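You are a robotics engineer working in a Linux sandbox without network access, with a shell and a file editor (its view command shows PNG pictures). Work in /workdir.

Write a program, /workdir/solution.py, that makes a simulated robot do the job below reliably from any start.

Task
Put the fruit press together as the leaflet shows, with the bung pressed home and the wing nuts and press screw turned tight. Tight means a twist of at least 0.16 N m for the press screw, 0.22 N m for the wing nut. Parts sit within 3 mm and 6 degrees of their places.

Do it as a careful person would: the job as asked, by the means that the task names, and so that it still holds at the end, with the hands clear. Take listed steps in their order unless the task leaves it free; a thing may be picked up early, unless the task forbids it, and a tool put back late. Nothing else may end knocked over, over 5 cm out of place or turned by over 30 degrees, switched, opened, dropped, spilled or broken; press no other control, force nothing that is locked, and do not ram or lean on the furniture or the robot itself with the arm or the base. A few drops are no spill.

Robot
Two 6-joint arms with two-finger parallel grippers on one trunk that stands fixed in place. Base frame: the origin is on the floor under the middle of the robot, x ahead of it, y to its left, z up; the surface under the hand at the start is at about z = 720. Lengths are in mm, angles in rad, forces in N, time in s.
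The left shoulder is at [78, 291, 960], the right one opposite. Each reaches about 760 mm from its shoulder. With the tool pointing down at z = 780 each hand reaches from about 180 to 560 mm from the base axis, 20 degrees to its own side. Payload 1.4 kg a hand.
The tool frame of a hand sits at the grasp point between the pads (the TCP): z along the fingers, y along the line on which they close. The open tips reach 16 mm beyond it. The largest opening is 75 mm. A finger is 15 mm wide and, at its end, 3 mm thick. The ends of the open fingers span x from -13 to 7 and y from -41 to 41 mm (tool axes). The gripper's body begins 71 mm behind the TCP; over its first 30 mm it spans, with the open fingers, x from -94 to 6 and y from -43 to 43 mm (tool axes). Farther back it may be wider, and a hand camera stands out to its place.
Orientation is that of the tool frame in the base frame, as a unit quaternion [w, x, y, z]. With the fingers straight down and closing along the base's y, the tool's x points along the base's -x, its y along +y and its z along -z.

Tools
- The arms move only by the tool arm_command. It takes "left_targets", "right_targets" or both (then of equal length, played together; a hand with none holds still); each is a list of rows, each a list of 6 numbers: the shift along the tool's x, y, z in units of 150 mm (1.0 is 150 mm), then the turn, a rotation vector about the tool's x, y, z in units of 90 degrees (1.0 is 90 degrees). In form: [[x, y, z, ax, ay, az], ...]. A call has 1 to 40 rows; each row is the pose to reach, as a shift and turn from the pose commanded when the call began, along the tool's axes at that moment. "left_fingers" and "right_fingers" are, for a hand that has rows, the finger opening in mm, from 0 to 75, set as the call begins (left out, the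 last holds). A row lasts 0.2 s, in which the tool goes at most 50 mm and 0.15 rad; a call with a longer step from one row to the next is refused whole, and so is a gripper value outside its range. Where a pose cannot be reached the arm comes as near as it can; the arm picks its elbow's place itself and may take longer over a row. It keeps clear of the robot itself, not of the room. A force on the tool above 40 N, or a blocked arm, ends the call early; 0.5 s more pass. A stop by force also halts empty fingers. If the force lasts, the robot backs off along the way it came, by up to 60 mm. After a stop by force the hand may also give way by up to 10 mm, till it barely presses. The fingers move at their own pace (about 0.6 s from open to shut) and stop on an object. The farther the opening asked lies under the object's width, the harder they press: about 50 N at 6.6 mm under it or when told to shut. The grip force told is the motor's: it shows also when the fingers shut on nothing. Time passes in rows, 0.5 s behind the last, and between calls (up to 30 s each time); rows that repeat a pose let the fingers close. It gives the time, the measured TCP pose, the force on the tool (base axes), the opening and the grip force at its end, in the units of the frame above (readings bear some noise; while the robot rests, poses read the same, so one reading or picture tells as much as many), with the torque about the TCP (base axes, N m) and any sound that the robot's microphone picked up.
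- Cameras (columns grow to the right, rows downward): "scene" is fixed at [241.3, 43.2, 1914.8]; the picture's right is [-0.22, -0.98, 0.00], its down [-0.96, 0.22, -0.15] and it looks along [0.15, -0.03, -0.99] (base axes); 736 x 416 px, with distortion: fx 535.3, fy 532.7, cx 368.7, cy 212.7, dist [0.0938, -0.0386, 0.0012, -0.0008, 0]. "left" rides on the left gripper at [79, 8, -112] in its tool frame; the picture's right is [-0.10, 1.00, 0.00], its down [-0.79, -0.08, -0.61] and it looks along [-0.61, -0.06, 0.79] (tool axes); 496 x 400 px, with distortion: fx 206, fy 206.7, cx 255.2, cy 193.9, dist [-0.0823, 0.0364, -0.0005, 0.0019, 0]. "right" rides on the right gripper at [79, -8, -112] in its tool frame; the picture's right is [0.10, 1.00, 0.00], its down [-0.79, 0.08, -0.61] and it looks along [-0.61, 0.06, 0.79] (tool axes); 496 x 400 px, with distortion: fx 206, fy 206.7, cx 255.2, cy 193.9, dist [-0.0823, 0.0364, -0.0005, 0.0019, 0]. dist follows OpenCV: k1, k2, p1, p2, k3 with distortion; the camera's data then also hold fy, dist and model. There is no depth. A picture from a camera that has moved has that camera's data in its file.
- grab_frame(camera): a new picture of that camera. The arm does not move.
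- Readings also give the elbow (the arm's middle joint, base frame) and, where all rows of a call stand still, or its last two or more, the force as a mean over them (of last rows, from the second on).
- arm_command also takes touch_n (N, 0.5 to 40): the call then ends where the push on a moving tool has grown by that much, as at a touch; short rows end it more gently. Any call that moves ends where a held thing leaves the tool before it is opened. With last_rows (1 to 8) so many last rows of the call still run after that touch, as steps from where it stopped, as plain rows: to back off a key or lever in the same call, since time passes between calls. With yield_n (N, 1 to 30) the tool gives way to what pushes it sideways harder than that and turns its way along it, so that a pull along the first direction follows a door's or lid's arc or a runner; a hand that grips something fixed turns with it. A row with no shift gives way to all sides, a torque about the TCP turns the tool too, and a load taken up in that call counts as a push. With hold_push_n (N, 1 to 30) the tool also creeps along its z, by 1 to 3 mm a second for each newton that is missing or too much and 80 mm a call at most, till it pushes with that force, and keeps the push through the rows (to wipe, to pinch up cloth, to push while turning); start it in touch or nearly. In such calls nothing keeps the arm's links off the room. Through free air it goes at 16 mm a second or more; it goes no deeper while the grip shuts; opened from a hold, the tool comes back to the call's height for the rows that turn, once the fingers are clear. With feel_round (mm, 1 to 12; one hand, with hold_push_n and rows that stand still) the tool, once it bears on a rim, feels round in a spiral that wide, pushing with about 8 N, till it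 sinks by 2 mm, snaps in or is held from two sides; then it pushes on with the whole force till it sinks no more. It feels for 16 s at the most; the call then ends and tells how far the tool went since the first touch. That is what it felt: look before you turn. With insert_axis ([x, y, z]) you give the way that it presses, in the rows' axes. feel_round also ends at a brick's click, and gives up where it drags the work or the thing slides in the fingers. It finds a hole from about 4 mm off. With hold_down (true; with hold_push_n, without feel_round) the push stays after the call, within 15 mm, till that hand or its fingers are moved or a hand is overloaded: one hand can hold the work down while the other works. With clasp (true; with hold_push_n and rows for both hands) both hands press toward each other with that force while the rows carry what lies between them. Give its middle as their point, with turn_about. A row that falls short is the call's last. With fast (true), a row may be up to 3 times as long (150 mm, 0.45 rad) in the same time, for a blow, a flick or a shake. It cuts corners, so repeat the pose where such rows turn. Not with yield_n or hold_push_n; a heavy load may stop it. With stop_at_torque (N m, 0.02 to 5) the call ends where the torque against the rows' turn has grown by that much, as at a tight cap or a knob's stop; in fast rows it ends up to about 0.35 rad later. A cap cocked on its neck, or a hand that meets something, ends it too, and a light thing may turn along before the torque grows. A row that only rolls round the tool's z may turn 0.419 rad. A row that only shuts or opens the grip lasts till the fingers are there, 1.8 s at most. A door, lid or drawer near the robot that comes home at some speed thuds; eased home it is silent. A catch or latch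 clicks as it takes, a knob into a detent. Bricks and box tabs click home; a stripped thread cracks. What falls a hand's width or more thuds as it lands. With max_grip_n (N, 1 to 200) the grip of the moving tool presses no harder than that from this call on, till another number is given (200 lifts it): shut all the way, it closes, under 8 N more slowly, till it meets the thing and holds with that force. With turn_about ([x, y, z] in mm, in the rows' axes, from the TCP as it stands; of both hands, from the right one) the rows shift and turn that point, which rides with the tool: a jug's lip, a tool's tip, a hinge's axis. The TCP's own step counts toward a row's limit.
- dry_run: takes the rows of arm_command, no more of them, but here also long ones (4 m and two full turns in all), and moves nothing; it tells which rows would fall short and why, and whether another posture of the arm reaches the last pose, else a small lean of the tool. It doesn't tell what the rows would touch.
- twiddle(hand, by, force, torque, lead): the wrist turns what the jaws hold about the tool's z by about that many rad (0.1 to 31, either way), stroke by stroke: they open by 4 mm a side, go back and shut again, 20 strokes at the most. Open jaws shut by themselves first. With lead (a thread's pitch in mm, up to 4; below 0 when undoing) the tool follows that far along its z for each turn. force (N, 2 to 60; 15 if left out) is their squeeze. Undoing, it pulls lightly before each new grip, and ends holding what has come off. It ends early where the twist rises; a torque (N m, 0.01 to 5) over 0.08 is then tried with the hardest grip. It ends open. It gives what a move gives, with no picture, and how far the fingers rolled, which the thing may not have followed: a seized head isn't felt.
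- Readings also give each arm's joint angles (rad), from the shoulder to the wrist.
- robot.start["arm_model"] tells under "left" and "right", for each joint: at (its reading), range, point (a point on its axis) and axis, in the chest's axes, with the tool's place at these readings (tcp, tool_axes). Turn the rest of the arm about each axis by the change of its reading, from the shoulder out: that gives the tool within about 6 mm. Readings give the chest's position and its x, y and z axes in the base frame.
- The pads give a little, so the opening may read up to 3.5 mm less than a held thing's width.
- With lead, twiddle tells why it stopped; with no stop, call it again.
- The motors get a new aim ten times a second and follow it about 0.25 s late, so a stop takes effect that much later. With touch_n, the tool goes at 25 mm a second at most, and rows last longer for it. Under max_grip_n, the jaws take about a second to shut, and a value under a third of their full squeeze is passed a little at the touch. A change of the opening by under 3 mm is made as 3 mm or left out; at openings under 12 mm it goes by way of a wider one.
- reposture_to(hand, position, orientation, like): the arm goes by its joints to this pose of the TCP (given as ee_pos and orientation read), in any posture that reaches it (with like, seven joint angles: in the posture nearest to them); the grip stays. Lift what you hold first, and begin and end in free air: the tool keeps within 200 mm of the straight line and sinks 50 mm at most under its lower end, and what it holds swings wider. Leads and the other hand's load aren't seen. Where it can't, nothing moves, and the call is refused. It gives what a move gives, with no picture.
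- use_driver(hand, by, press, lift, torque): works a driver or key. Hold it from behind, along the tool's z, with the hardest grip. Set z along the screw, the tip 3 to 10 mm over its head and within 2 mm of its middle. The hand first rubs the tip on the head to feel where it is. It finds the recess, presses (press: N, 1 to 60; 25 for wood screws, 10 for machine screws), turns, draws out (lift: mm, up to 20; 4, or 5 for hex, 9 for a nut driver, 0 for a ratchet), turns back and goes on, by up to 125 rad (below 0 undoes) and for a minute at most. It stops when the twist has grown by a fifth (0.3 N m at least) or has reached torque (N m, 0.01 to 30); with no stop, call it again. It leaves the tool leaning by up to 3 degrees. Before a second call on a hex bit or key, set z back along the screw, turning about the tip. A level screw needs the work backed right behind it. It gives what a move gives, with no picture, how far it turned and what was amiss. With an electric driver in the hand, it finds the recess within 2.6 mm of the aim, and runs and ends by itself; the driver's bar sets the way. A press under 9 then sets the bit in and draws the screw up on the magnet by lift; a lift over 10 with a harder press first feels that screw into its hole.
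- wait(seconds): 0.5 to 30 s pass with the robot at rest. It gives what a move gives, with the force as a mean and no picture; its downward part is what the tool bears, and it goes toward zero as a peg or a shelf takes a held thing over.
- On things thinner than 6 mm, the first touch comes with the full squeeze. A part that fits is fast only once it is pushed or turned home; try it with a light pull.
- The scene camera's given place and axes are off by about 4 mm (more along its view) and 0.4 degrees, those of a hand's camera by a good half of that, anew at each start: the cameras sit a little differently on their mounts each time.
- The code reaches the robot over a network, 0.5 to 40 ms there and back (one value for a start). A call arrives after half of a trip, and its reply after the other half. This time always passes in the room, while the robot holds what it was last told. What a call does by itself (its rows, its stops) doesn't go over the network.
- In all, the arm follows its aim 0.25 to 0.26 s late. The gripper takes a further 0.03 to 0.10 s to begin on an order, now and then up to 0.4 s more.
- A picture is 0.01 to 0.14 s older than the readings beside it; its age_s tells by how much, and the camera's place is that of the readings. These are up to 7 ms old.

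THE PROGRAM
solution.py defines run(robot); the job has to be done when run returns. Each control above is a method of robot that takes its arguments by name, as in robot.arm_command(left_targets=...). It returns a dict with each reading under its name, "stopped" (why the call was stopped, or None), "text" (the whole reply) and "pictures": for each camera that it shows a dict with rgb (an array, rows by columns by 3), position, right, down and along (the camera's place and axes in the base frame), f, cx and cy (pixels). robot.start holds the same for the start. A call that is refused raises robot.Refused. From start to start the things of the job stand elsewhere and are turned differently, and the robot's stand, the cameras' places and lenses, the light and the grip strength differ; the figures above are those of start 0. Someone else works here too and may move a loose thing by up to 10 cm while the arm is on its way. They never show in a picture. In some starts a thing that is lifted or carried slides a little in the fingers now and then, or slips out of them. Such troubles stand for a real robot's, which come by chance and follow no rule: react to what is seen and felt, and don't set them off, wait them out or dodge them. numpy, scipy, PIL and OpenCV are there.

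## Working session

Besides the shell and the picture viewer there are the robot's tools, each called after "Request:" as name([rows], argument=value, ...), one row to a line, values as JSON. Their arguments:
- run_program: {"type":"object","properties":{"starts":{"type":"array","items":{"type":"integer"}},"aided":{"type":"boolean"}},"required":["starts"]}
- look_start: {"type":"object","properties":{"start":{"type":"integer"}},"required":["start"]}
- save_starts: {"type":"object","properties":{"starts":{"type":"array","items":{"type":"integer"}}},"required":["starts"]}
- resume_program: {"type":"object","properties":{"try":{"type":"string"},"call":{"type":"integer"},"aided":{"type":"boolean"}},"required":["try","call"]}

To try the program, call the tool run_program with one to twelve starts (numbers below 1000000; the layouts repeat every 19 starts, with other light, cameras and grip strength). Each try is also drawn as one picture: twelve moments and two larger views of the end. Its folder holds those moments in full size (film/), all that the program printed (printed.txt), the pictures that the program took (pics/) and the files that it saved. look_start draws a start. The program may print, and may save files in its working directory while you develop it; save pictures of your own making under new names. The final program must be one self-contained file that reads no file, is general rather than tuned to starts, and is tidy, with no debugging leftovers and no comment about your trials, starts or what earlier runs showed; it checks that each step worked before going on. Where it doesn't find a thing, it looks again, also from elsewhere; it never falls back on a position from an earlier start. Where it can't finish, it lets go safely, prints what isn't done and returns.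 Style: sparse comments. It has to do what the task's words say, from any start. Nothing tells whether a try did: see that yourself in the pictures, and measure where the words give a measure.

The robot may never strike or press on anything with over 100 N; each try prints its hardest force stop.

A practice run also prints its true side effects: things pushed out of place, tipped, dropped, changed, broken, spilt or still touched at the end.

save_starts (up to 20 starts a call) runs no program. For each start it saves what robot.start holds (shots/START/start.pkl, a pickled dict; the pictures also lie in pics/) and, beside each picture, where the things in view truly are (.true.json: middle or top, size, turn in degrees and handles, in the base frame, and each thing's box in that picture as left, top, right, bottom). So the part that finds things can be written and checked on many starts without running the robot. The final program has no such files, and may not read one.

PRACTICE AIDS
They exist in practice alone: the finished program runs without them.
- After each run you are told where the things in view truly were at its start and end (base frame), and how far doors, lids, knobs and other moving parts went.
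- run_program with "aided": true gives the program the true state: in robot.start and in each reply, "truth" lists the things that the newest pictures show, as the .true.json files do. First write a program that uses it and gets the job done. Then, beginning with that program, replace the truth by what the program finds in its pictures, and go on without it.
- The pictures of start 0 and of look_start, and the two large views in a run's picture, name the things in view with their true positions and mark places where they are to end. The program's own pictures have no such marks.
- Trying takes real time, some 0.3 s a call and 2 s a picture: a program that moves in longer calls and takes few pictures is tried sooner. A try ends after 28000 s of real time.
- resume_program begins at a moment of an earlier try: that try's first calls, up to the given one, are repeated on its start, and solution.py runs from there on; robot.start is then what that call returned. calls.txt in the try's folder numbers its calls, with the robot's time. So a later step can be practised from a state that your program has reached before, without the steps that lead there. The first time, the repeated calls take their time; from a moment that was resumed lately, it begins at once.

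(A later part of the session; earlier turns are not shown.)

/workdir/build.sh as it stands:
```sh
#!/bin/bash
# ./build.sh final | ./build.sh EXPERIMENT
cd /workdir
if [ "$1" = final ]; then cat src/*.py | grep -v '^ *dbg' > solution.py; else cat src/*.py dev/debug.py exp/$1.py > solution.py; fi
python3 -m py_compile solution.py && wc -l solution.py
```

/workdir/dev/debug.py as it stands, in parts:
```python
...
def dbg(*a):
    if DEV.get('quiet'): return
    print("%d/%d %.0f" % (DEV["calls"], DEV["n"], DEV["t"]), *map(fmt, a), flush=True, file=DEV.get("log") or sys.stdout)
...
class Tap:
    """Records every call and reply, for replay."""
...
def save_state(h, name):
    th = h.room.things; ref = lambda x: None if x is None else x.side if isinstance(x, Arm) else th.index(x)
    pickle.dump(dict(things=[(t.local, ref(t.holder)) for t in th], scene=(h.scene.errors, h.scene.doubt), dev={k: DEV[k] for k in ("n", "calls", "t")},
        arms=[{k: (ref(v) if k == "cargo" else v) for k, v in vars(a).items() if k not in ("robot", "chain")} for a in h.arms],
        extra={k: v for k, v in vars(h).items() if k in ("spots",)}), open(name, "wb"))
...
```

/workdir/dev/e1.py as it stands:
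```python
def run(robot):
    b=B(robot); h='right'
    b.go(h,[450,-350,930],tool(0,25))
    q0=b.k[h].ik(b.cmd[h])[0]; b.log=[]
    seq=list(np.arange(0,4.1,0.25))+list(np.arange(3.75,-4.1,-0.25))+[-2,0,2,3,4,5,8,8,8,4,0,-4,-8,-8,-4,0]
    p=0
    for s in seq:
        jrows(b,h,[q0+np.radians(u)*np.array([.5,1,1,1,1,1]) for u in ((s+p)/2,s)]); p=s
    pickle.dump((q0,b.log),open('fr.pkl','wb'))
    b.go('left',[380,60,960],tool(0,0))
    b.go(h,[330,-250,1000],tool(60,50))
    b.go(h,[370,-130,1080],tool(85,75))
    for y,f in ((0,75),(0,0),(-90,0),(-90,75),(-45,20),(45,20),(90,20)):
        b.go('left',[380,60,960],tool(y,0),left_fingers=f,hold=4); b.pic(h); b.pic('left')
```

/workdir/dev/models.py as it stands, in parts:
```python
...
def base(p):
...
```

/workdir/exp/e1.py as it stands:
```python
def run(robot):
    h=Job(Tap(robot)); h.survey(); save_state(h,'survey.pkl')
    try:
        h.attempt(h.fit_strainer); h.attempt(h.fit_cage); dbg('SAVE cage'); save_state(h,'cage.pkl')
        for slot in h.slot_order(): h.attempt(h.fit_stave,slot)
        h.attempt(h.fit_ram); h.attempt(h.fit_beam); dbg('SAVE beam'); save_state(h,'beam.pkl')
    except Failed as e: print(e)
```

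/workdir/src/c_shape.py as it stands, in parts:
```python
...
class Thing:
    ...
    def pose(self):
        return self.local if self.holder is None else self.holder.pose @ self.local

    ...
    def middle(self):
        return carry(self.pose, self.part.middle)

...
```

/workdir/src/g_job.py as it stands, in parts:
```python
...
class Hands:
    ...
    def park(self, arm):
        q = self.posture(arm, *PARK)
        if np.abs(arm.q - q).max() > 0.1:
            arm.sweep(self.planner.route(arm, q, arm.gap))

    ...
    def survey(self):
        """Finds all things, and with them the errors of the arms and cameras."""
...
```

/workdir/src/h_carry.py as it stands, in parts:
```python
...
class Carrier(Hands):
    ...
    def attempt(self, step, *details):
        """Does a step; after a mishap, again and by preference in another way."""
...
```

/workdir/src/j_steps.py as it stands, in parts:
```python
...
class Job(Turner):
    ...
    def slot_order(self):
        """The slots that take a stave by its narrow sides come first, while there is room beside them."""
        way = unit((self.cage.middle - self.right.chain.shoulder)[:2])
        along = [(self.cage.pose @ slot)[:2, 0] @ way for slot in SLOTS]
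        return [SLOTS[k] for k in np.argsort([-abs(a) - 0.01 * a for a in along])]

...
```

```bash
cd /workdir && cat src/h_carry.py
```

```text
# ---------------------------------------------------------------- taking and putting

HOVER = 8.0
TIP = np.array([2.5, 0, 11.0])


class Carrier(Hands):
    def spot(self, arm, thing):
        """Looks at a thing that is to be taken, and at its neighbours."""
        room, root = self.room, thing.holder or thing
        view = self.look(arm, root)
        if thing.holder:
            room.adjust([view], {thing: spread(0.7, 0.7, 0.5, 1.5, 1.5, 2)}, reaches=(2, 1.5))
        elif thing.part.alike:
            room.refine([view], thing)
        fit, count = room.agreement([view], thing)
        dbg("  spot", thing, fit, count, room.tint([view], thing))
        dbg_view(room, view)
        place = thing.middle
        for other in room.known():
            if other.holder is None and other not in (self.base, self.leaflet):
                if np.linalg.norm(other.middle - place) < 130 + other.part.size and room.absent(view, other):
                    dbg("  absent", other)
                    other.lose()
        if thing.found and count > 20 and fit < 0.25:
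            thing.lose()
        if self.lost():
            raise Failed(f"the {self.lost()[0].part.name} is not where it was")

    def clear_above(self, thing, tool, gap):
        """By how much the tool must rise to have its fingers just above the thing."""
        return float(np.clip(thing.corners[:, 2].max() + 10 - carry(tool, fingertips(gap))[:, 2].min(), 10, 45))

    def grip(self, arm, thing, grasp, width, pinch=False):
        """Goes down on the thing and shuts the fingers; a pinch is gentle, and of any width."""
        rise, opening = Stop(thing.pose).rise, width + (PINCH_SPARE if pinch else SPARE)
        self.trying = arm, thing.pose @ grasp
        self.travel(arm, arm.solve(shift(z=rise) @ thing.pose @ grasp), opening)
        close = self.clear_above(thing, thing.pose @ grasp, opening)
        for height in (close, 0):
            planned = thing.pose @ grasp
            self.spot(arm, thing)
            goal = thing.pose @ grasp
            if np.abs(displacement(planned, goal) * np.repeat([1, 50], 3)).max() > 10:
                self.trying = None
                raise Failed(f"the {thing.part.name} lies otherwise")
            if not height:
                arm.settle(shift(z=close) @ goal, 1.2, TIP)
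            arm.line(shift(z=height) @ goal, 20 if height else 8, free=bool(height))
        arm.settle(goal, 1.0, TIP, 2, free=False)
        dbg("  at grasp", arm.miss(goal))
        low = carry(goal, fingertips(opening))[:, 2].min() - thing.corners[:, 2].min()
        if thing.part.small and low < 5:
            arm.follow(arm.solve(pose(p=np.outer([0.5, 1], -(low + 2) * UP)) @ goal), (TIP, -1.0 * UP), False)
            dbg("  on table", arm.miss(goal), low)
            arm.fingers(0, max_grip_n=12 if pinch else 200)
        error = offset(inv(arm.pose) @ goal) * [1, 0, 1, 0, 1, 0]
        arm.relax(0, max_grip_n=12 if pinch else 200)
        dbg("  gap", arm.gap, width, arm.miss(goal))
        if arm.gap < 2.5 or not pinch and not -5 < arm.gap - width < 2.5:
            arm.fingers(opening)
            raise Failed(f"the {thing.part.name} was missed")
        thing.holder, thing.local, arm.cargo = arm, nudge(error) @ inv(grasp), thing

    def take(self, arm, thing, grasp, width, pinch=False):
        aside, rise = self.planner.way_out(thing), Stop(thing.pose).rise
        self.grip(arm, thing, grasp, width, pinch)
        if aside.any():
            dbg("  aside", aside)
            arm.line(pose(p=aside) @ arm.pose, 8, free=False)
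        arm.line(shift(z=rise) @ arm.pose, 15, free=False)

    def shove(self, thing):
        """Takes a thing that can't be taken properly by any hold to a better place."""
        small, lie = thing.part.small, pose(p=-np.r_[thing.middle[:2], thing.corners[:, 2].min()]) @ thing.pose
        stops = [Stop(place @ lie) for place in self.planner.free_places(thing)[::2]] if small else self.planner.roomier(thing)
        plan = stops and self.planner.plan(thing, stops, rough=True)
        if not plan:
            raise Failed(f"no way to take the {thing.part.name}")
        _, arm, grasp, width, stop = plan
        if small:
            self.take(arm, thing, grasp, width, pinch=True)
            self.travel(arm, arm.solve(shift(z=stop.rise) @ stop.where @ inv(thing.local)))
        else:
            self.grip(arm, thing, grasp, width)
        arm.line(stop.where @ inv(thing.local), 10, free=False)
        self.release(arm, stop)
        thing.lose()
        self.find()

    def inspect(self, arm, view):
        """Fits the held thing to the view. It may have slid in the fingers."""
        room, thing = self.room, arm.cargo
        before, results = thing.local, []
        drop, swing = grid(np.arange(-3, 14, 1.0), span(30, 1.5)).T
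        down = unit(-arm.pose[2, :3] * [1, 0, 1])
        for slides in (None, pose(ry(swing), np.outer(drop, down))):
            thing.local = before
            if slides is not None:
                room.choose([view], thing, arm.pose @ slides @ before, 1.0)
            room.adjust([view], {thing: spread_about(arm.pose, thing.pose, x=1.2, y=1, z=1.2, ax=1, ay=4, az=1)})
            results.append((*room.agreement([view], thing), thing.local))
        fit, count, thing.local = results[int(results[1][0] > 1.15 * results[0][0] + 3 / (results[0][1] + 1))]
        dbg("  in hand", offset(thing.local @ inv(before)) * np.repeat([1, 57.3], 3), results[0][0], results[1][0], count)
        dbg_view(room, view)

    def sight(self, arm, stop):
        """Looks at the held thing and its place together; gives the tool's pose that puts it there."""
        self.inspect(arm, self.look(arm, stop.on))
        return stop.where @ inv(arm.cargo.local)

    def approach(self, arm, stop):
        """Brings the held thing to just above the place where it enters."""
        top, above = shift(z=stop.rise) @ stop.where @ inv(arm.cargo.local), shift(z=stop.entry + HOVER)
        self.trying = arm, stop.where @ inv(arm.cargo.local)
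        self.travel(arm, arm.solve(top if stop.peek is None else pose(p=stop.peek) @ top))
        goal = self.sight(arm, stop)
        if stop.peek is not None:
            arm.line(shift(z=stop.rise) @ goal, 12)
        arm.line(above @ goal, 12)
        for _ in range(3 if stop.on else 0):
            goal = self.sight(arm, stop)
            if arm.miss(above @ goal, arm.foot)[2] > HOVER - 2:
                arm.line(shift(z=HOVER + 4) @ arm.pose, 8, free=False)
            dbg("  off", arm.miss(above @ goal, arm.foot))
            near = np.linalg.norm(arm.miss(goal, arm.foot)[:2]) < 4
            arm.settle(above @ goal, 0.7, arm.foot)
            if near:
                break
        dbg("  settled", arm.miss(above @ goal, arm.foot))
        return goal

    def wiggle(self, arm, goal, radius, push=2.0):
        """Takes the foot of the held thing round a circle, bearing down lightly."""
        turns = np.linspace(0, 2 * np.pi, 9)[:-1]
        circle = radius * np.c_[np.cos(turns), np.sin(turns), 0 * turns]
        arm.follow(arm.solve(pose(p=np.r_[circle, 0.6 * circle, [[0, 0, 0]]]) @ goal), (arm.foot, -push * UP), False)

    def lower(self, arm, goal, entry):
        """Lowers the held thing into its place, feeling round where it catches."""
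        radii, drift = [1.2, 2, 2, 3, 3, 4, 2.5, 1.5], np.zeros(3)
        left = -arm.miss(goal, arm.foot)[2]
        while left > 2.5:
            if np.linalg.norm(arm.miss(goal, arm.foot)[:2]) > 7:
                raise Failed(f"the {arm.cargo.part.name} went astray")
            height = max(left - (HOVER + 6 if left > entry else 22), -2)
            arm.line(pose(p=drift + height * UP) @ goal, 5 if left > entry else 8, free=False)
            left = -arm.miss(goal, arm.foot)[2]
            dbg("  lower", height, arm.miss(goal, arm.foot), arm.force)
            caught = left
            while left > max(height, 0) + 3.2 and left > caught - 4:
                if not radii:
                    raise Failed(f"the {arm.cargo.part.name} doesn't go in")
                if left > entry - 4:
                    drift[:2] = np.clip(drift + 0.6 * arm.miss(goal, arm.foot), -6, 6)[:2]
                self.wiggle(arm, pose(p=drift + max(left - 4, -2) * UP) @ goal, radii.pop(0))
                left = -arm.miss(goal, arm.foot)[2]
                dbg("  wiggle", arm.miss(goal, arm.foot), arm.force)
            if height < 0 and left < 3.2:
                return
            drift[:] = 0

    def release(self, arm, stop):
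        thing = arm.cargo
        arm.relax()
        arm.cargo = None
        thing.put(stop.where if stop.lands is None else stop.lands, stop.on)
        arm.fingers(arm.gap + stop.spare + 1.5)
        top = shift(z=stop.rise) @ arm.pose
        arm.line(shift(z=self.clear_above(thing, arm.pose, arm.gap) + 8) @ arm.pose, 8, free=False)
        if stop.on:
            self.check(self.look(arm, stop.on), thing, stop.entry)
        arm.line(top, 20, free=False)

    def bring(self, thing, goals, middles=(), taste=None):
        """Carries the thing to just above one of the goals, if need be putting it down to take it anew."""
        for _ in range(6):
            self.need(thing)
            plan = self.planner.plan(thing, goals, middles, taste)
            if plan is None and thing.holder is None:
                self.shove(thing)
                continue
            if plan is None:
                raise Failed(f"no way to carry the {thing.part.name}")
            _, arm, grasp, width, stop = plan
            if arm.cargo is None:
                self.take(arm, thing, grasp, width)
            goal = self.approach(arm, stop)
            if stop in goals:
                return arm, stop, goal
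            self.lower(arm, goal, stop.entry)
            self.release(arm, stop)
        raise Failed(f"the {thing.part.name} can't be taken the right way")

    def place(self, thing, goals, middles=(), taste=None):
        arm, stop, goal = self.bring(thing, goals, middles, taste)
        self.lower(arm, goal, stop.entry)
        self.release(arm, stop)

    def check(self, view, thing, entry):
        """Makes sure that a thing sits in its place, and not above or beside it."""
        room, seat, results = self.room, thing.pose, []
        beside = grid(span(4, 1), span(4, 1), [0]) if thing is self.ram else [[0, 0, 0]]
        for shifts in (beside, np.outer(np.arange(5, entry + 12, 1.5), UP)):
            room.choose([view], thing, pose(p=shifts) @ seat, 1.0)
            room.adjust([view], {thing: spread(0.7, 0.7, 1.5, 1.5, 1.5, 1)})
            fit, count = room.agreement([view], thing)
            results.append((fit, count, thing.pose))
            dbg("PLACED", thing, offset(inv(seat) @ thing.pose) * np.repeat([1, 57.3], 3), *room.agreement([view], thing))
            thing.put(seat, thing.holder)
        dbg_view(room, view)
        fit, count, where = results[int(results[1][0] > 1.15 * results[0][0] + 3 / (results[0][1] + 1))]
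        if fit < 0.3 and count > 15:
            thing.lose()
            raise Failed(f"the {thing.part.name} is not in its place")
        aside = carry(where, thing.part.middle)[:2] - thing.middle[:2]
        if where[2, 3] > seat[2, 3] + 4 or thing is self.ram and np.linalg.norm(aside) > 2:
            thing.put(where, thing.holder)
            raise Failed(f"the {thing.part.name} is not seated")

    def withdraw(self):
        """After a mishap: takes the hands straight up, with what they still hold."""
        for arm in self.arms:
            low = carry(arm.pose, fingertips(arm.gap))[:, 2].min()
            if arm.cargo and arm.gap < 2.5:
                arm.cargo.lose()
                arm.cargo = None
            if arm.cargo:
                low = min(low, arm.cargo.corners[:, 2].min())
            if low < ABOVE_ALL - 10:
                arm.line(shift(z=ABOVE_ALL - low) @ arm.pose, 15, free=False)

    def attempt(self, step, *details):
        """Does a step; after a mishap, again and by preference in another way."""
        self.planner.shunned = []
        for tries_left in range(7, -1, -1):
            try:
                self.trying = None
                self.withdraw()
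                self.find()
                return step(*details)
            except Failed as why:
                dbg("FAILED", why)
                self.planner.shunned += [self.trying] if self.trying else []
                if not tries_left:
                    raise
```

```bash
cd /workdir && cat src/i_turn.py src/j_steps.py; cat dev/lib.py dev/ed.py dev/ov.py
```

```text
# ---------------------------------------------------------------- turning

TIGHT, TIGHT_PUSH = 0.3, 9.0
CRANK, BAR = 33.0, 92.4


def clockwise(point, deg, pitch=0.0):
    """The motion of a right-hand thread that stands upright at the point."""
    return pose(rz(-deg), point - np.multiply.outer(deg, UP) * pitch / 360) @ pose(p=-point)


class Turner(Carrier):
    def captive(self, arm):
        """Whether the foot of the held thing is kept from going to and fro."""
        here, places = arm.pose, []
        for way in (5, -5):
            arm.follow([arm.solve(here @ shift(y=way))], free=False, rest=2)
            places.append(carry(arm.pose, arm.foot))
        dbg("  play", places[0] - places[1])
        return np.linalg.norm(places[0] - places[1]) < 4.5

    def enter(self, arm, stop, goal):
        """Sets the held thing into a narrow seat, feeling for it in a spiral with the lightest touch."""
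        share = np.linspace(0, 1, 36)
        for radius in (2.0, 3.0, 4.0, 3.0, 5.0):
            mouth = shift(z=stop.entry) @ goal
            arm.line(shift(z=-3) @ mouth, 4, free=False)
            dbg("  down", arm.miss(mouth, arm.foot))
            if arm.miss(mouth, arm.foot)[2] < 4:
                centre = np.clip(0.5 * arm.miss(mouth, arm.foot), -2, 2) * [1, 1, 0]
                spiral = rz(1260 * share) @ [radius, 0, 0] * np.sqrt(share)[:, None] - np.outer(3 + 2 * share, UP)
                arm.follow(arm.solve(pose(p=centre + spiral) @ mouth), free=False)
                dbg("  felt", arm.miss(mouth, arm.foot))
            self.wiggle(arm, shift(z=-7) @ mouth, 1.5, 2.0)
            dbg("  pushed", arm.miss(mouth, arm.foot))
            depth = arm.miss(mouth, arm.foot)[2]
            if 1.5 < depth < stop.entry + 4 and (depth > 12 or self.captive(arm)):
                arm.line(goal, 6, free=False)
                self.wiggle(arm, goal, 1.0, 3.0)
                dbg("  home", arm.miss(mouth, arm.foot))
                return goal
            arm.line(shift(z=HOVER) @ mouth, 6, free=False)
            goal = self.sight(arm, stop)
            arm.settle(shift(z=stop.entry + HOVER) @ goal, 0.7, arm.foot)
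        raise Failed(f"the {arm.cargo.part.name} doesn't go in")

    def press(self, arm, goal):
        """Presses the held thing down, harder and harder. Tells whether it snapped in."""
        arm.heard, force = [], 2.0
        while force < 44 and arm.force[2] < 32 and not arm.heard:
            force += 3
            arm.follow([arm.solve(goal)] * 2, (arm.foot, -force * UP), False)
            dbg("  press", force, arm.miss(goal, arm.foot), arm.force)
        arm.follow([arm.solve(goal)] * 5, (arm.foot, np.outer([-1.1, -1.1, -0.7, -0.4, -0.1], force * UP)), False)
        return bool(arm.heard)

    def gauge(self, arm, thing, turns=(0,), doubt=2.0):
        """Finds how a part stands on its thread, trying these turns from where it is believed."""
        room, view, first, results = self.room, self.look(arm, self.base), thing.pose, []
        for yaw in turns:
            thing.put(first @ pose(rz(yaw)), thing.holder)
            spins, heights = grid(span(6, 3) if len(turns) > 1 else [0], span(doubt, 0.8)).T
            room.choose([view], thing, thing.pose @ pose(rz(spins), np.outer(heights, UP)), 1.0)
            room.adjust([view], {thing: spread(z=1.5, az=3)}, reaches=(2, 1.5))
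            results.append((room.agreement([view], thing)[0], thing.local))
        fit, thing.local = max(results, key=lambda result: result[0])
        dbg("  gauge", thing, fit, room.tint([view], thing))
        dbg_view(room, view)
        return fit

    def regain(self, thing):
        """Looks from above at a part on its thread whose turn is no longer known."""
        arm = self.vantage(carry(thing.pose, thing.part.twists[0][0][:3, 3]), (130, 170, 220))
        if arm and self.gauge(arm, thing, np.arange(0, 180, 15), 4) < 0.25:
            thing.lose()
            raise Failed(f"the {thing.part.name} is not on its thread")

    def stroke_room(self, arm, tools, axis):
        """How far clockwise the arm can turn these tool poses about the axis."""
        paths = clockwise(axis, np.arange(0, 181, 7.5)) @ tools[:, None]
        margins = arm.chain.margin(arm.solve(np.array([paths, shift(z=15) @ paths]), exact=False)).min(0)
        return np.cumprod(margins > 0.1, 1)[:, 1:].sum(1) * 7.5

    def purchase(self, thing):
        """The hold on a part on its thread that gives the longest stroke: arm, grasp and width."""
        options, tilts = [], np.arange(15, 46, 5.0)
        for arm, (frame, width), flip in itertools.product(self.arms, thing.part.twists, (0, 180)):
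            grasps = frame @ pose(pointing(flip, tilts)) @ pose(p=-TIP)
            angles = self.stroke_room(arm, thing.pose @ grasps, thing.pose[:3, 3])
            far = np.linalg.norm(arm.pose[:3, 3] - thing.middle) > 150
            options += [(angle - tilt / 2 - 25 * far, arm, grasp, width) for angle, tilt, grasp in zip(angles, tilts, grasps)]
        return max(options, key=lambda option: option[0])[1:]

    def stroke(self, arm, thing, step, push, running):
        """Turns the gripped part step by step, as far as the arm can. Tells the twist felt after each step."""
        first, axis, gap, angle, twists = arm.pose, thing.pose[:3, 3], arm.gap, 0.0, [running]
        reach = self.stroke_room(arm, first[None], axis)[0]
        while angle < reach and abs(arm.gap - gap) < 1.5 and twists[-1] < running + 1.5 * TIGHT:
            end = min(angle + (step if twists[-1] < running + 0.1 else 5), reach)
            path = clockwise(axis, np.linspace(angle, end, int((end - angle) / 7.6) + 2)[1:], thing.part.pitch) @ first
            arm.follow(arm.solve(path), (TIP, -push * UP), False)
            angle = end
            twists.append(arm.torque[2])
            dbg("  twist", end, arm.torque[2], np.degrees(displacement(arm.pose, path[-1])[5]), arm.gap)
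        turned = -heading(arm.pose[:3, :3] @ first[:3, :3].T @ [1, 0, 0]) % 360
        thing.put(clockwise(axis, turned if turned < 270 else 0, thing.part.pitch) @ thing.pose, thing.holder)
        return twists[1:]

    def wind(self, nut, seat):
        """Turns a nut down to the seat's height and tight, taking it by the tips and by the hub in turn."""
        history, finest = [], 180
        for _ in range(50):
            arm, grasp, width = self.purchase(nut)
            above = shift(z=12) @ nut.pose @ grasp
            dbg("STROKE", arm, tilt_of(above), width)
            if np.linalg.norm(arm.miss(above)) > 40:
                self.travel(arm, arm.solve(shift(z=20) @ above), 62)
            else:
                back = wrap(heading(above[:3, 1]) - heading(arm.pose[:3, 1]) - 90) + 90
                arm.sweep(arm.solve(clockwise(nut.middle, back * np.linspace(0.9, 0, 10)) @ above), fingers=62)
            held, twists = self.gauge(arm, nut) > 0.25, []
            left, running = nut.pose[2, 3] - seat, np.median(history) if len(history) > 2 else 0.15
            if held:
                arm.line(nut.pose @ grasp, 8, free=False)
                arm.settle(nut.pose @ grasp, 1.5, TIP, 2, free=False)
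                arm.relax(0, max_grip_n=200)
                dbg("  gap", arm.gap, arm.miss(nut.pose @ grasp, TIP))
                held = abs(arm.gap + 1 - width) < 2
            if held:
                step = min(180 if left > 3 else 30 if left > 1.3 else 12, finest)
                twists = self.stroke(arm, nut, step, 3.0 * (left > 6), running)
                held = abs(arm.gap + 1 - width) < 2
                arm.relax()
            arm.fingers(62)
            tight = max(twists, default=0) > running + TIGHT
            if tight or not held:
                arm.line(shift(z=40) @ arm.pose, 10, free=False)
                self.regain(nut)
                finest = 5 if twists and left < 2 else finest
            if tight and nut.pose[2, 3] < seat + 2:
                return
            history += twists if left > 0.8 else []
        raise Failed("the wing nut doesn't get tight")

    def crank_attitude(self, centre):
        """The arm and the turn of its hand with which the closed fingertips go round the centre best."""
        ring = centre + np.vstack([at_height(ngon(CRANK + 10, 6), z) for z in (-10, 10)])
        yaw, tilt = grid(np.arange(-90, 91, 10), np.arange(15, 66, 5)).T
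        options = []
        for arm in self.arms:
            stack = arm.solve(pose(pointing(yaw, tilt)[:, None], ring) @ pose(p=-TIP), exact=False)
            margin = arm.chain.margin(stack).min(1)
            cost = tilt / 10 + 15 * np.maximum(0.35 - margin, 0) ** 2 + 0.5 * np.abs(stack[:, 0, 4] - np.pi / 2)
            options += [(cost[k], arm, pointing(yaw[k], tilt[k])) for k in np.flatnonzero(margin > 0.08)]
        if not options:
            raise Failed("the screw is out of reach")
        return min(options, key=lambda option: option[0])[1:]

    def crank(self, screw, seat):
        """Turns the screw down to the seat's height and tight, with the closed fingertips on its bar."""
        def tip_at(angle, height):
            return pose(R, centre + rz(angle) @ [CRANK, 0, 0] + np.multiply.outer(height + BAR - 7, UP)) @ pose(p=-TIP)

        force, arm = 1.0, None
        for _ in range(16):
            other, R = self.crank_attitude(carry(screw.pose, BAR * UP))
            centre = (screw.pose[:3, 3] + 6 * R[:, 2]) * [1, 1, 0]
            near = heading(-R[:, 2])
            above = pose(p=-20 * unit(R[:, 2] * [1, 1, 0]) + 28 * UP) @ tip_at(near, screw.pose[2, 3])
            if other is arm:
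                arm.line(above, 20)
            else:
                arm = other
                self.travel(arm, arm.solve(above), 0)
            if self.gauge(arm, screw, np.arange(0, 180, 15), 4) < 0.25:
                screw.lose()
                raise Failed("the press screw is not on its thread")
            angle, height = near + wrap(heading(screw.pose[:3, 0]) + 90 - near, 180), screw.pose[2, 3]
            if force >= TIGHT_PUSH and height < seat + 2.5:
                return
            dbg("CRANK", arm, tilt_of(pose(R)), angle, height - seat)
            arm.line(tip_at(angle, height + 28), 20)
            arm.line(tip_at(angle, height), 10)
            force, sink, stop = 1.0, 0.0, max(height - 12, seat + 2) if height > seat + 4 else height - 4
            while height > stop and force < TIGHT_PUSH:
                step = 180 if height > seat + 3 and force < 4 else 20
                angles = angle - np.linspace(0, step, step // 20 + 1)[1:]
                heights = height - (angle - angles) * screw.part.pitch / 360
                path, pushes = tip_at(angles, heights), force * rz(angles) @ [0, -1, 0]
                arm.follow(arm.solve(shift(z=sink) @ path), (TIP, pushes), False)
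                lag = wrap(heading(carry(arm.pose, TIP) - centre) - angles[-1])
                give = arm.chain.jacobian(arm.q, carry(arm.pose, TIP))[:3].T @ rz(angles[-1]) @ [0, -1, 0]
                force = max(force + 0.7 * np.radians(lag) * CRANK / (1e-3 * give ** 2 @ (1 / STIFFNESS)), 0.5)
                sink = np.clip(sink + 0.5 * arm.miss(path[-1], TIP)[2], -8, 4)
                dbg("  crank", wrap(angles[-1]), heights[-1] - seat, "lag", lag, "force", force, arm.miss(path[-1], TIP), np.linalg.norm((carry(arm.pose, TIP) - screw.pose[:3, 3])[:2]), arm.force)
                angle, height = angles[-1] + lag, heights[-1] + lag * screw.part.pitch / 360
            arm.relax()
            arm.line(tip_at(angle + 15, height + 28), 10, free=False)
            screw.put(shift(z=height - screw.pose[2, 3]) @ screw.pose, screw.holder)
        raise Failed("the press screw doesn't get tight")


# ---------------------------------------------------------------- the leaflet's steps

def upright_hand(arm, tools):
    return np.maximum(np.degrees(np.arccos(np.clip(-tools[:, 2, 2], -1, 1))) - 45, 0) / 15


class Job(Turner):
    def fit_bung(self):
        self.need(self.bung)
        goals = [Stop(pose(rz(yaw), (DRAIN, 0, FLOOR - 7.2)), self.base, 7.2) for yaw in (0, 120, 240)]
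        arm, stop, goal = self.bring(self.bung, goals, self.planner.lay_downs(self.bung))
        snapped = self.press(arm, self.enter(arm, stop, goal))
        self.release(arm, stop)
        if not snapped:
            raise Failed("the bung doesn't snap home")

    def fit_strainer(self):
        self.place(self.strainer, [Stop(pose(rz(yaw), (0, 0, FLOOR)), self.base, 18) for yaw in (0, 120, 240)])

    def fit_cage(self):
        self.place(self.cage, [Stop(pose(rz(yaw), (0, 0, FLOOR)), self.base, 20) for yaw in (90, -90)])

    def slot_order(self):
        """The slots that take a stave by its narrow sides come first, while there is room beside them."""
        way = unit((self.cage.middle - self.right.chain.shoulder)[:2])
        along = [(self.cage.pose @ slot)[:2, 0] @ way for slot in SLOTS]
        return [SLOTS[k] for k in np.argsort([-abs(a) - 0.01 * a for a in along])]

    def fit_stave(self, slot):
        seat = self.cage.pose @ slot
        goals = [Stop(shift(z=drop) @ slot @ pose(rz(yaw)), self.cage, 72 - drop, seat @ pose(rz(yaw)), cost, 6)
                 for drop, cost in ((0, 0), (8, 0.3), (18, 1.5)) for yaw in (0, 180)]
        loose = [stave for stave in self.staves if stave.holder is not self.cage]
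        pockets = [Stop(pocket, self.rack, 25) for pocket in POCKETS
                   if all(np.linalg.norm((self.rack.pose @ pocket - stave.pose)[:3, 3]) > 15 for stave in loose)]
        loose = [stave for stave in loose if stave.holder is not self.rack][:1] or loose
        dbg("SLOT", heading(seat[:3, 0]))
        dbg_quiet(True)
        for middles in ([], pockets):
            plans = [self.planner.plan(stave, goals, middles, upright_hand) for stave in loose]
            costs = [plan[0] if plan else NO_WAY for plan in plans]
            if min(costs) < 4.6:
                break
        dbg_quiet(False)
        far = [np.linalg.norm(stave.middle - self.right.chain.shoulder) for stave in loose]
        self.place(loose[np.argmin(costs - 0.004 * np.array(far))], goals, pockets, upright_hand)

    def fit_ram(self):
        goals = [Stop(pose(rz(yaw), (0, 0, FLOOR + 20)), self.base, 78) for yaw in (0, 120, 240)]
        arm, stop, goal = self.bring(self.ram, goals)
        self.lower(arm, shift(z=7) @ goal, stop.entry - 7)
        goal = self.sight(arm, stop)
        arm.settle(shift(z=4) @ goal, 0.5, arm.foot)
        self.lower(arm, goal, 0)
        self.release(arm, stop)

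    def stand_nut(self, nut):
        """Stands a nut on its foot in the open. Let go at a slant, it tips onto its foot."""
        self.need(nut)
        if slant(nut.pose) > 10 or nut.holder in self.arms:
            goals = [Stop(place @ pose(rx(lean), 8.4 * np.sin(np.radians(abs(lean))) * UP), lands=place, cost=(lean / 40) ** 2, spare=12)
                     for place in self.planner.free_places(nut)[::2] for lean in (0, -20, 20, -30, 30)]
            self.place(nut, goals, self.planner.lay_downs(nut))

    def fit_beam(self):
        self.place(self.beam, [Stop(pose(rz(yaw), (0, 0, SHOULDER)), self.base, 30, peek=(-45, 0, 0)) for yaw in (90, -90)])

    def fit_nut(self, nut, side):
        self.need(nut)
        if nut.holder is not self.base:
            if nut.holder is None:
                self.stand_nut(nut)
            goals = [Stop(pose(rz(yaw), (0, side * POST, STUD_TOP - 7)), self.base, 7) for yaw in range(0, 360, 15)]
            arm, stop, goal = self.bring(nut, goals, (), upright_hand)
            self.enter(arm, stop, goal)
            self.release(arm, stop)
        self.wind(nut, TABLE + BEAM_TOP)

    def fit_screw(self):
        if self.screw.holder is not self.base:
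            goals = [Stop(pose(rz(yaw), (0, 0, SHOULDER - 10.5)), self.base, 36.5) for yaw in range(0, 360, 15)]
            arm, stop, goal = self.bring(self.screw, goals, (), upright_hand)
            self.enter(arm, stop, goal)
            self.release(arm, stop)
        self.crank(self.screw, TABLE + FLOOR + 108)
import sys,glob,pickle,os,time
os.environ['OMP_NUM_THREADS']=os.environ['OPENBLAS_NUM_THREADS']='1'
for f in sorted(glob.glob('/workdir/src/*.py'))+['/workdir/dev/debug.py']: exec(compile(open(f).read(),f,'exec'))
DEV['dir']='/workdir/tmp'
def sheet(ims,cols,name='a'):
    h=max(i.shape[0] for i in ims); w=max(i.shape[1] for i in ims)
    ims=[np.pad(i,((0,h-i.shape[0]),(0,w-i.shape[1]),(0,0))) for i in ims]
    while len(ims)%cols: ims.append(ims[0]*0)
    cv2.imwrite(f'/workdir/tmp/{name}.png',np.vstack([np.hstack(ims[i:i+cols]) for i in range(0,len(ims),cols)]))
class End(BaseException): pass
def folder(run,start='*'): return glob.glob(f'/workdir/runs/{int(run):03d}_start{start}')[0]
class Replay:
    class Refused(Exception): pass
    def __init__(s,run,start='*',until=1e9):
        s.f=open(folder(run,start)+'/tape.pkl','rb'); s.start=pickle.load(s.f); s.until=until; DEV.update(n=0,calls=0,t=0.)
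    def __getattr__(s,name):
        def call(**k):
            if DEV['calls']>=s.until: raise End('until')
            try: n,_,r=pickle.load(s.f)
            except EOFError: raise End('tape out')
            if n!=name: raise End(f'diverged at {DEV["calls"]}: {name} for {n}')
            DEV['calls']+=1; DEV['n']+=name=='grab_frame'; DEV['t']=r.get('time',DEV['t']); return r
        return call
def tape(run,start='*'):
    f=open(folder(run,start)+'/tape.pkl','rb'); out=[('start',{},pickle.load(f))]
    while True:
        try: out.append(pickle.load(f))
        except EOFError: return out
def plot(curves,w=260,h=260,dots=True,title=''):
    im=np.full((h,w,3),255,np.uint8); A=np.vstack([np.c_[x,y] for x,y in curves]); lo,hi=A.min(0),A.max(0); hi=hi+1e-6
    f=lambda x,y: np.int32((np.c_[x,y]-lo)/(hi-lo)*[w-20,-(h-34)]+[10,h-16])
    if lo[1]<0<hi[1]: cv2.polylines(im,[f([lo[0],hi[0]],[0,0])],False,(200,200,200))
    for (x,y),c in zip(curves,itertools.cycle([(200,0,0),(0,0,220),(0,150,0),(0,150,200),(150,0,150),(0,0,0)])):
        if dots!='only': cv2.polylines(im,[f(x,y)],False,c,1,cv2.LINE_AA)
        if dots:
            for p in f(x,y): cv2.circle(im,tuple(p),1,c,-1)
    cv2.putText(im,'%s y %.2f..%.2f'%(title,lo[1],hi[1]),(2,12),0,.4,(0,0,0)); cv2.putText(im,'x %.2f..%.2f'%(lo[0],hi[0]),(2,h-3),0,.4,(0,0,0)); return im
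import io,contextlib,types
def replay(run,st,until=1e9,hook=None):
    """Runs the run's own solution.py on its tape; returns its module namespace with ['H']."""
    G={}; exec(compile(open(folder(run,st)+'/solution.py').read(),'sol','exec'),G)
    R=Replay(run,st,until); G['DEV']=DEV; DEV['log']=io.StringIO(); G['Tap']=lambda r:r; G['save_state']=lambda h,*a:G.update(H=h)
    G['dbg_view']=lambda room,v,text='': hook and hook(G,room,v)
    try: G['run'](R)
    except (End,Exception) as e: print("replay end:",e)
    DEV['log']=None; return G
def job(run,st,name=None):
    h=Job(Replay(run,st))
    if name: load_state(h,name if '/' in name else folder(run,st)+'/'+name+'.pkl')
    return h
def snaps(run,st):
    """Yields (n, job, view) with the state as it was at each dbg_view."""
    f=f'/workdir/tmp/v{run}_{st}.pkl'
    if not os.path.exists(f): os.system(f'cd /workdir/dev; python3 snaps.py {run} {st} >/dev/null')
    h=job(run,st); th=h.room.things; ref=lambda x: None if x is None else getattr(h,x) if isinstance(x,str) else th[x]
    for s in pickle.load(open(f,'rb')):
        for t,(l,o) in zip(th,s['things']): t.local,t.holder=l,ref(o)
        for a,d in zip(h.arms,s['arms']): vars(a).update(d); a.cargo=ref(a.cargo)
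        v=View.__new__(View); vars(v).update(s['view']); v.mount=getattr(h,s['side']); v.maps={}; v.rgb=s['rgb'].astype(np.float32); v.root=np.sqrt(v.rgb+10); v.n=s['n']
        yield s['n'],h,v
RUNS={s:r for r,ss in ((22,(0,1,3,4,5,6)),(23,(7,8,9,10,11,13)),(24,(14,15,16,17,18)),(21,(2,12))) for s in ss}
def assemble(h):
    b=h.base; h.strainer.put(b.pose@shift(z=FLOOR),b); h.cage.put(b.pose@pose(rz(90),(0,0,FLOOR)),b)
    for s,slot in zip(h.staves,SLOTS): s.put(h.cage.pose@slot,h.cage)
    h.ram.put(b.pose@shift(z=FLOOR+20),b); h.beam.put(b.pose@pose(rz(90),(0,0,SHOULDER)),b); h.bung.put(b.pose@shift(DRAIN,0,FLOOR-7.2),b)
def topview(h,x=(250,780),y=(-480,330),sc=.55,text='',extra=()):
    im=np.full((int((x[1]-x[0])*sc),int((y[1]-y[0])*sc),3),235,np.uint8)
    f=lambda P: np.int32(np.c_[(y[1]-P[:,1])*sc,(x[1]-P[:,0])*sc]*8)
    col=dict(steel=(170,170,170),cream=(255,60,60),brown=(60,90,130),wood=(90,170,220),red=(40,40,200),brass=(0,160,0),black=(0,0,0))
    S=[(carry(t.pose,s),t) for t in h.room.known() for s in t.part.solids]
    for P,t in sorted(S,key=lambda a:a[0][:,2].max()+1000*(a[1].part.size<30)):
        c=col[t.part.colour] if t is not h.leaflet else (200,220,220)
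        if t is h.base and P[:,2].max()<TABLE+18: c=(120,120,200)
        if t is h.base and P[:,2].max()>TABLE+36: c=(70,70,70)
        if t is h.base and 18<P[:,2].max()-TABLE<27: cv2.polylines(im,[cv2.convexHull(f(P))],True,c,1,cv2.LINE_AA,3); continue
        cv2.fillConvexPoly(im,cv2.convexHull(f(P)),c,cv2.LINE_AA,3)
    for P,c in extra: cv2.polylines(im,[f(np.array(P))],False,c,1,cv2.LINE_AA,3)
    cv2.putText(im,str(text),(3,16),0,.6,(0,0,0),2); return im
def sub(f,a,b,n=1):
    s=open('/workdir/src/'+f).read(); assert s.count(a)>=1,(f,a); open('/workdir/src/'+f,'w').write(s.replace(a,b,n))
def swap(f,start,end,new):
    s=open('/workdir/src/'+f).read(); a=s.index(start); b=s.index(end,a+1) if end else len(s); open('/workdir/src/'+f,'w').write(s[:a]+new+s[b:])
import sys,cv2,glob,numpy as np
# ov.py RUN START cols scale n1 n2 ...  (optional crop via env C=x0,y0,x1,y1 in picture px)
import os
d=glob.glob('/workdir/runs/%03d_start%s'%(int(sys.argv[1]),sys.argv[2]))[0]; cols=int(sys.argv[3]); sc=float(sys.argv[4]); ims=[]
for n in sys.argv[5:]:
    a=cv2.imread(d+'/o%03d.jpg'%int(n))
    if os.environ.get('C'): x0,y0,x1,y1=[3*int(v) for v in os.environ['C'].split(',')]; a=a[y0:y1,x0:x1].copy(); cv2.putText(a,n,(3,30),0,1,(0,255,255),2)
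    ims.append(cv2.resize(a,None,fx=sc/3,fy=sc/3,interpolation=cv2.INTER_AREA))
h=max(i.shape[0] for i in ims); w=max(i.shape[1] for i in ims); ims=[np.pad(i,((0,h-i.shape[0]),(0,w-i.shape[1]),(0,0))) for i in ims]
while len(ims)%cols: ims.append(ims[0]*0)
cv2.imwrite('/workdir/tmp/a.png',np.vstack([np.hstack(ims[i:i+cols]) for i in range(0,len(ims),cols)]))
```

```bash
cd /workdir && cat >> src/j_steps.py <<'EOF'

    def steps(self):
        """What is to be done, in the leaflet's order: a name, a step and its details."""
        yield "bung", self.fit_bung
        yield "strainer disc", self.fit_strainer
        yield "basket cage", self.fit_cage
        for slot in self.slot_order():
            yield "staves", self.fit_stave, slot
        yield "press ram", self.fit_ram
        for nut in self.nuts:
            yield "cross beam", self.stand_nut, nut
        yield "cross beam", self.fit_beam
        for nut, side in zip(sorted(self.nuts, key=lambda nut: -nut.middle[1]), (1, -1)):
            yield "wing nuts", self.fit_nut, nut, side * np.sign(self.base.pose[1, 1])
        yield "press screw", self.fit_screw
EOF
cat > exp/e9.py <<'EOF'

def run(robot):
    h=Job(Tap(robot)); h.survey(); save_state(h,'survey.pkl')
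    try:
        for k,(name,*step) in enumerate(h.steps()):
            if name=='staves': continue
            h.attempt(*step); dbg('SAVE',k,name); save_state(h,'s%d.pkl'%k)
        for a in h.arms: h.park(a)
        print('done')
    except Failed as e: print(e)
EOF
sed "/name=='staves'/d" exp/e9.py > exp/e1.py
./build.sh e9
```

```text
2373 solution.py
```

Request:
run_program(starts=[1,2,6,7])

```text
start 1: the program crashed; ended at 165 s after 85 calls; force stops 0; side effects: none; picture: runs/042_start1/film.png
truly, at the start (base frame, mm): strainer disc middle [347.0, 308.0, 730.0], turned 49.0 degrees; basket cage middle [499.0, 201.0, 756.0], turned -90.0 degrees; stave middle [496.0, -232.0, 773.0], turned 0.0 degrees; stave middle [496.0, -274.0, 773.0], turned 0.0 degrees; stave middle [496.0, -316.0, 773.0], turned 0.0 degrees; stave middle [496.0, -358.0, 773.0], turned 0.0 degrees; stave middle [540.0, -232.0, 773.0], turned 0.0 degrees; stave middle [540.0, -274.0, 773.0], turned 0.0 degrees; stave middle [540.0, -316.0, 773.0], turned 0.0 degrees; stave middle [540.0, -358.0, 773.0], turned 0.0 degrees; stave middle [584.0, -232.0, 773.0], turned 0.0 degrees; stave middle [584.0, -274.0, 773.0], turned 0.0 degrees; stave middle [584.0, -316.0, 773.0], turned 0.0 degrees; stave middle [584.0, -358.0, 773.0], turned 0.0 degrees; press ram middle [335.0, 114.0, 764.0], turned -90.0 degrees; cross beam middle [409.0, -171.0, 733.0], turned -65.0 degrees
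truly, at the end (base frame, mm): strainer disc middle [401.0, 295.0, 730.0], turned 51.0 degrees; basket cage middle [499.0, 201.0, 756.0], turned -90.0 degrees; stave middle [496.0, -232.0, 773.0], turned 0.0 degrees; stave middle [496.0, -274.0, 773.0], turned 0.0 degrees; stave middle [496.0, -316.0, 773.0], turned 0.0 degrees; stave middle [496.0, -358.0, 773.0], turned 0.0 degrees; stave middle [540.0, -232.0, 773.0], turned 0.0 degrees; stave middle [540.0, -274.0, 773.0], turned 0.0 degrees; stave middle [540.0, -316.0, 773.0], turned 0.0 degrees; stave middle [540.0, -358.0, 773.0], turned 0.0 degrees; stave middle [584.0, -232.0, 773.0], turned 0.0 degrees; stave middle [584.0, -274.0, 773.0], turned 0.0 degrees; stave middle [584.0, -316.0, 773.0], turned 0.0 degrees; stave middle [584.0, -358.0, 773.0], turned 0.0 degrees; press ram middle [335.0, 114.0, 764.0], turned -90.0 degrees; cross beam middle [409.0, -171.0, 733.0], turned -65.0 degrees
Traceback (most recent call last):
  File "solution.py", line 2370, in run
    h.attempt(*step); dbg('SAVE',k,name); save_state(h,'s%d.pkl'%k)
    ~~~~~~~~~^^^^^^^
  File "solution.py", line 1984, in attempt
    self.find()
    ~~~~~~~~~^^
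  File "solution.py", line 1673, in find
    if self.discover(view, thing, refuted):
       ~~~~~~~~~~~~~^^^^^^^^^^^^^^^^^^^^^^
  File "solution.py", line 1700, in discover
    for ledge, height, half in ledges[:3 if thing.part.small else thing.part.size < 55] if ledge.found]
                               ~~~~~~^^^^^^^^^^^^^^^^^^^^^^^^^^^^^^^^^^^^^^^^^^^^^^^^^^
TypeError: slice indices must be integers or None or have an __index__ method

start 2: the program ran to its end; ended at 1673 s after 955 calls; force stops 0; side effects: none; picture: runs/042_start2/film.png
truly, at the start (base frame, mm): strainer disc middle [354.0, 331.0, 730.0], turned -166.0 degrees; basket cage middle [514.0, 386.0, 756.0], turned -174.0 degrees; stave middle [496.0, -132.0, 773.0], turned 0.0 degrees; stave middle [496.0, -174.0, 773.0], turned 0.0 degrees; stave middle [496.0, -216.0, 773.0], turned 0.0 degrees; stave middle [496.0, -258.0, 773.0], turned 0.0 degrees; stave middle [540.0, -132.0, 773.0], turned 0.0 degrees; stave middle [540.0, -174.0, 773.0], turned 0.0 degrees; stave middle [540.0, -216.0, 773.0], turned 0.0 degrees; stave middle [540.0, -258.0, 773.0], turned 0.0 degrees; stave middle [584.0, -132.0, 773.0], turned 0.0 degrees; stave middle [584.0, -174.0, 773.0], turned 0.0 degrees; stave middle [584.0, -216.0, 773.0], turned 0.0 degrees; stave middle [584.0, -258.0, 773.0], turned 0.0 degrees; press ram middle [403.0, 135.0, 764.0], turned 87.0 degrees; cross beam middle [283.0, 48.0, 733.0], turned -88.0 degrees
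truly, at the end (base frame, mm): strainer disc middle [354.0, 331.0, 730.0], turned -166.0 degrees; basket cage middle [514.0, 386.0, 756.0], turned -174.0 degrees; stave middle [496.0, -132.0, 773.0], turned 0.0 degrees; stave middle [496.0, -174.0, 773.0], turned 0.0 degrees; stave middle [496.0, -216.0, 773.0], turned 0.0 degrees; stave middle [496.0, -258.0, 773.0], turned 0.0 degrees; stave middle [540.0, -132.0, 773.0], turned 0.0 degrees; stave middle [540.0, -174.0, 773.0], turned 0.0 degrees; stave middle [540.0, -216.0, 773.0], turned 0.0 degrees; stave middle [540.0, -258.0, 773.0], turned 0.0 degrees; stave middle [584.0, -132.0, 773.0], turned 0.0 degrees; stave middle [584.0, -174.0, 773.0], turned 0.0 degrees; stave middle [584.0, -216.0, 773.0], turned 0.0 degrees; press ram middle [403.0, 135.0, 764.0], turned 87.0 degrees; cross beam middle [283.0, 48.0, 733.0], turned -88.0 degrees; wing nut middle [438.0, -367.0, 728.0], turned -120.0 degrees
the bung can't be taken the right way

start 6: the program crashed; ended at 179 s after 97 calls; force stops 0; side effects: none; picture: runs/042_start6/film.png
truly, at the start (base frame, mm): strainer disc middle [378.0, 423.0, 730.0], turned 137.0 degrees; basket cage middle [536.0, 230.0, 756.0], turned 7.0 degrees; stave middle [496.0, -182.0, 773.0], turned 0.0 degrees; stave middle [496.0, -224.0, 773.0], turned 0.0 degrees; stave middle [496.0, -266.0, 773.0], turned 0.0 degrees; stave middle [496.0, -308.0, 773.0], turned 0.0 degrees; stave middle [540.0, -182.0, 773.0], turned 0.0 degrees; stave middle [540.0, -224.0, 773.0], turned 0.0 degrees; stave middle [540.0, -266.0, 773.0], turned 0.0 degrees; stave middle [540.0, -308.0, 773.0], turned 0.0 degrees; stave middle [584.0, -182.0, 773.0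], turned 0.0 degrees; stave middle [584.0, -224.0, 773.0], turned 0.0 degrees; stave middle [584.0, -266.0, 773.0], turned 0.0 degrees; stave middle [584.0, -308.0, 773.0], turned 0.0 degrees; press ram middle [372.0, 222.0, 764.0], turned -110.0 degrees; cross beam middle [322.0, -2.0, 733.0], turned -76.0 degrees
truly, at the end (base frame, mm): strainer disc middle [373.0, 423.0, 730.0], turned 137.0 degrees; basket cage middle [536.0, 230.0, 756.0], turned 7.0 degrees; stave middle [496.0, -182.0, 773.0], turned 0.0 degrees; stave middle [496.0, -224.0, 773.0], turned 0.0 degrees; stave middle [496.0, -266.0, 773.0], turned 0.0 degrees; stave middle [496.0, -308.0, 773.0], turned 0.0 degrees; stave middle [540.0, -182.0, 773.0], turned 0.0 degrees; stave middle [540.0, -224.0, 773.0], turned 0.0 degrees; stave middle [540.0, -266.0, 773.0], turned 0.0 degrees; stave middle [540.0, -308.0, 773.0], turned 0.0 degrees; stave middle [584.0, -182.0, 773.0], turned 0.0 degrees; stave middle [584.0, -224.0, 773.0], turned 0.0 degrees; stave middle [584.0, -266.0, 773.0], turned 0.0 degrees; stave middle [584.0, -308.0, 773.0], turned 0.0 degrees; press ram middle [372.0, 222.0, 764.0], turned -110.0 degrees; cross beam middle [322.0, -2.0, 733.0], turned -76.0 degrees
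Traceback (most recent call last):
  File "solution.py", line 2370, in run
    h.attempt(*step); dbg('SAVE',k,name); save_state(h,'s%d.pkl'%k)
    ~~~~~~~~~^^^^^^^
  File "solution.py", line 1984, in attempt
    self.find()
    ~~~~~~~~~^^
  File "solution.py", line 1673, in find
    if self.discover(view, thing, refuted):
       ~~~~~~~~~~~~~^^^^^^^^^^^^^^^^^^^^^^
  File "solution.py", line 1700, in discover
    for ledge, height, half in ledges[:3 if thing.part.small else thing.part.size < 55] if ledge.found]
                               ~~~~~~^^^^^^^^^^^^^^^^^^^^^^^^^^^^^^^^^^^^^^^^^^^^^^^^^^
TypeError: slice indices must be integers or None or have an __index__ method

start 7: the program crashed; ended at 72 s after 31 calls; force stops 0; side effects: none; picture: runs/042_start7/film.png
truly, at the start (base frame, mm): strainer disc middle [360.0, 425.0, 730.0], turned 169.0 degrees; basket cage middle [525.0, 307.0, 756.0], turned 66.0 degrees; stave middle [496.0, -132.0, 773.0], turned 0.0 degrees; stave middle [496.0, -174.0, 773.0], turned 0.0 degrees; stave middle [496.0, -216.0, 773.0], turned 0.0 degrees; stave middle [496.0, -258.0, 773.0], turned 0.0 degrees; stave middle [540.0, -132.0, 773.0], turned 0.0 degrees; stave middle [540.0, -174.0, 773.0], turned 0.0 degrees; stave middle [540.0, -216.0, 773.0], turned 0.0 degrees; stave middle [540.0, -258.0, 773.0], turned 0.0 degrees; stave middle [584.0, -132.0, 773.0], turned 0.0 degrees; stave middle [584.0, -174.0, 773.0], turned 0.0 degrees; stave middle [584.0, -216.0, 773.0], turned 0.0 degrees; stave middle [584.0, -258.0, 773.0], turned 0.0 degrees; press ram middle [329.0, 251.0, 764.0], turned -89.0 degrees; cross beam middle [373.0, 54.0, 733.0], turned -68.0 degrees
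truly, at the end (base frame, mm): strainer disc middle [360.0, 425.0, 730.0], turned 169.0 degrees; basket cage middle [525.0, 307.0, 756.0], turned 66.0 degrees; stave middle [496.0, -132.0, 773.0], turned 0.0 degrees; stave middle [496.0, -174.0, 773.0], turned 0.0 degrees; stave middle [496.0, -216.0, 773.0], turned 0.0 degrees; stave middle [496.0, -258.0, 773.0], turned 0.0 degrees; stave middle [540.0, -132.0, 773.0], turned 0.0 degrees; stave middle [540.0, -174.0, 773.0], turned 0.0 degrees; stave middle [540.0, -216.0, 773.0], turned 0.0 degrees; stave middle [540.0, -258.0, 773.0], turned 0.0 degrees; stave middle [584.0, -132.0, 773.0], turned 0.0 degrees; stave middle [584.0, -174.0, 773.0], turned 0.0 degrees; stave middle [584.0, -216.0, 773.0], turned 0.0 degrees; stave middle [584.0, -258.0, 773.0], turned 0.0 degrees; press ram middle [329.0, 251.0, 764.0], turned -89.0 degrees; cross beam middle [373.0, 54.0, 733.0], turned -68.0 degrees
Traceback (most recent call last):
  File "solution.py", line 2370, in run
    h.attempt(*step); dbg('SAVE',k,name); save_state(h,'s%d.pkl'%k)
    ~~~~~~~~~^^^^^^^
  File "solution.py", line 1984, in attempt
    self.find()
    ~~~~~~~~~^^
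  File "solution.py", line 1673, in find
    if self.discover(view, thing, refuted):
       ~~~~~~~~~~~~~^^^^^^^^^^^^^^^^^^^^^^
  File "solution.py", line 1700, in discover
    for ledge, height, half in ledges[:3 if thing.part.small else thing.part.size < 55] if ledge.found]
                               ~~~~~~^^^^^^^^^^^^^^^^^^^^^^^^^^^^^^^^^^^^^^^^^^^^^^^^^^
TypeError: slice indices must be integers or None or have an __index__ method
```

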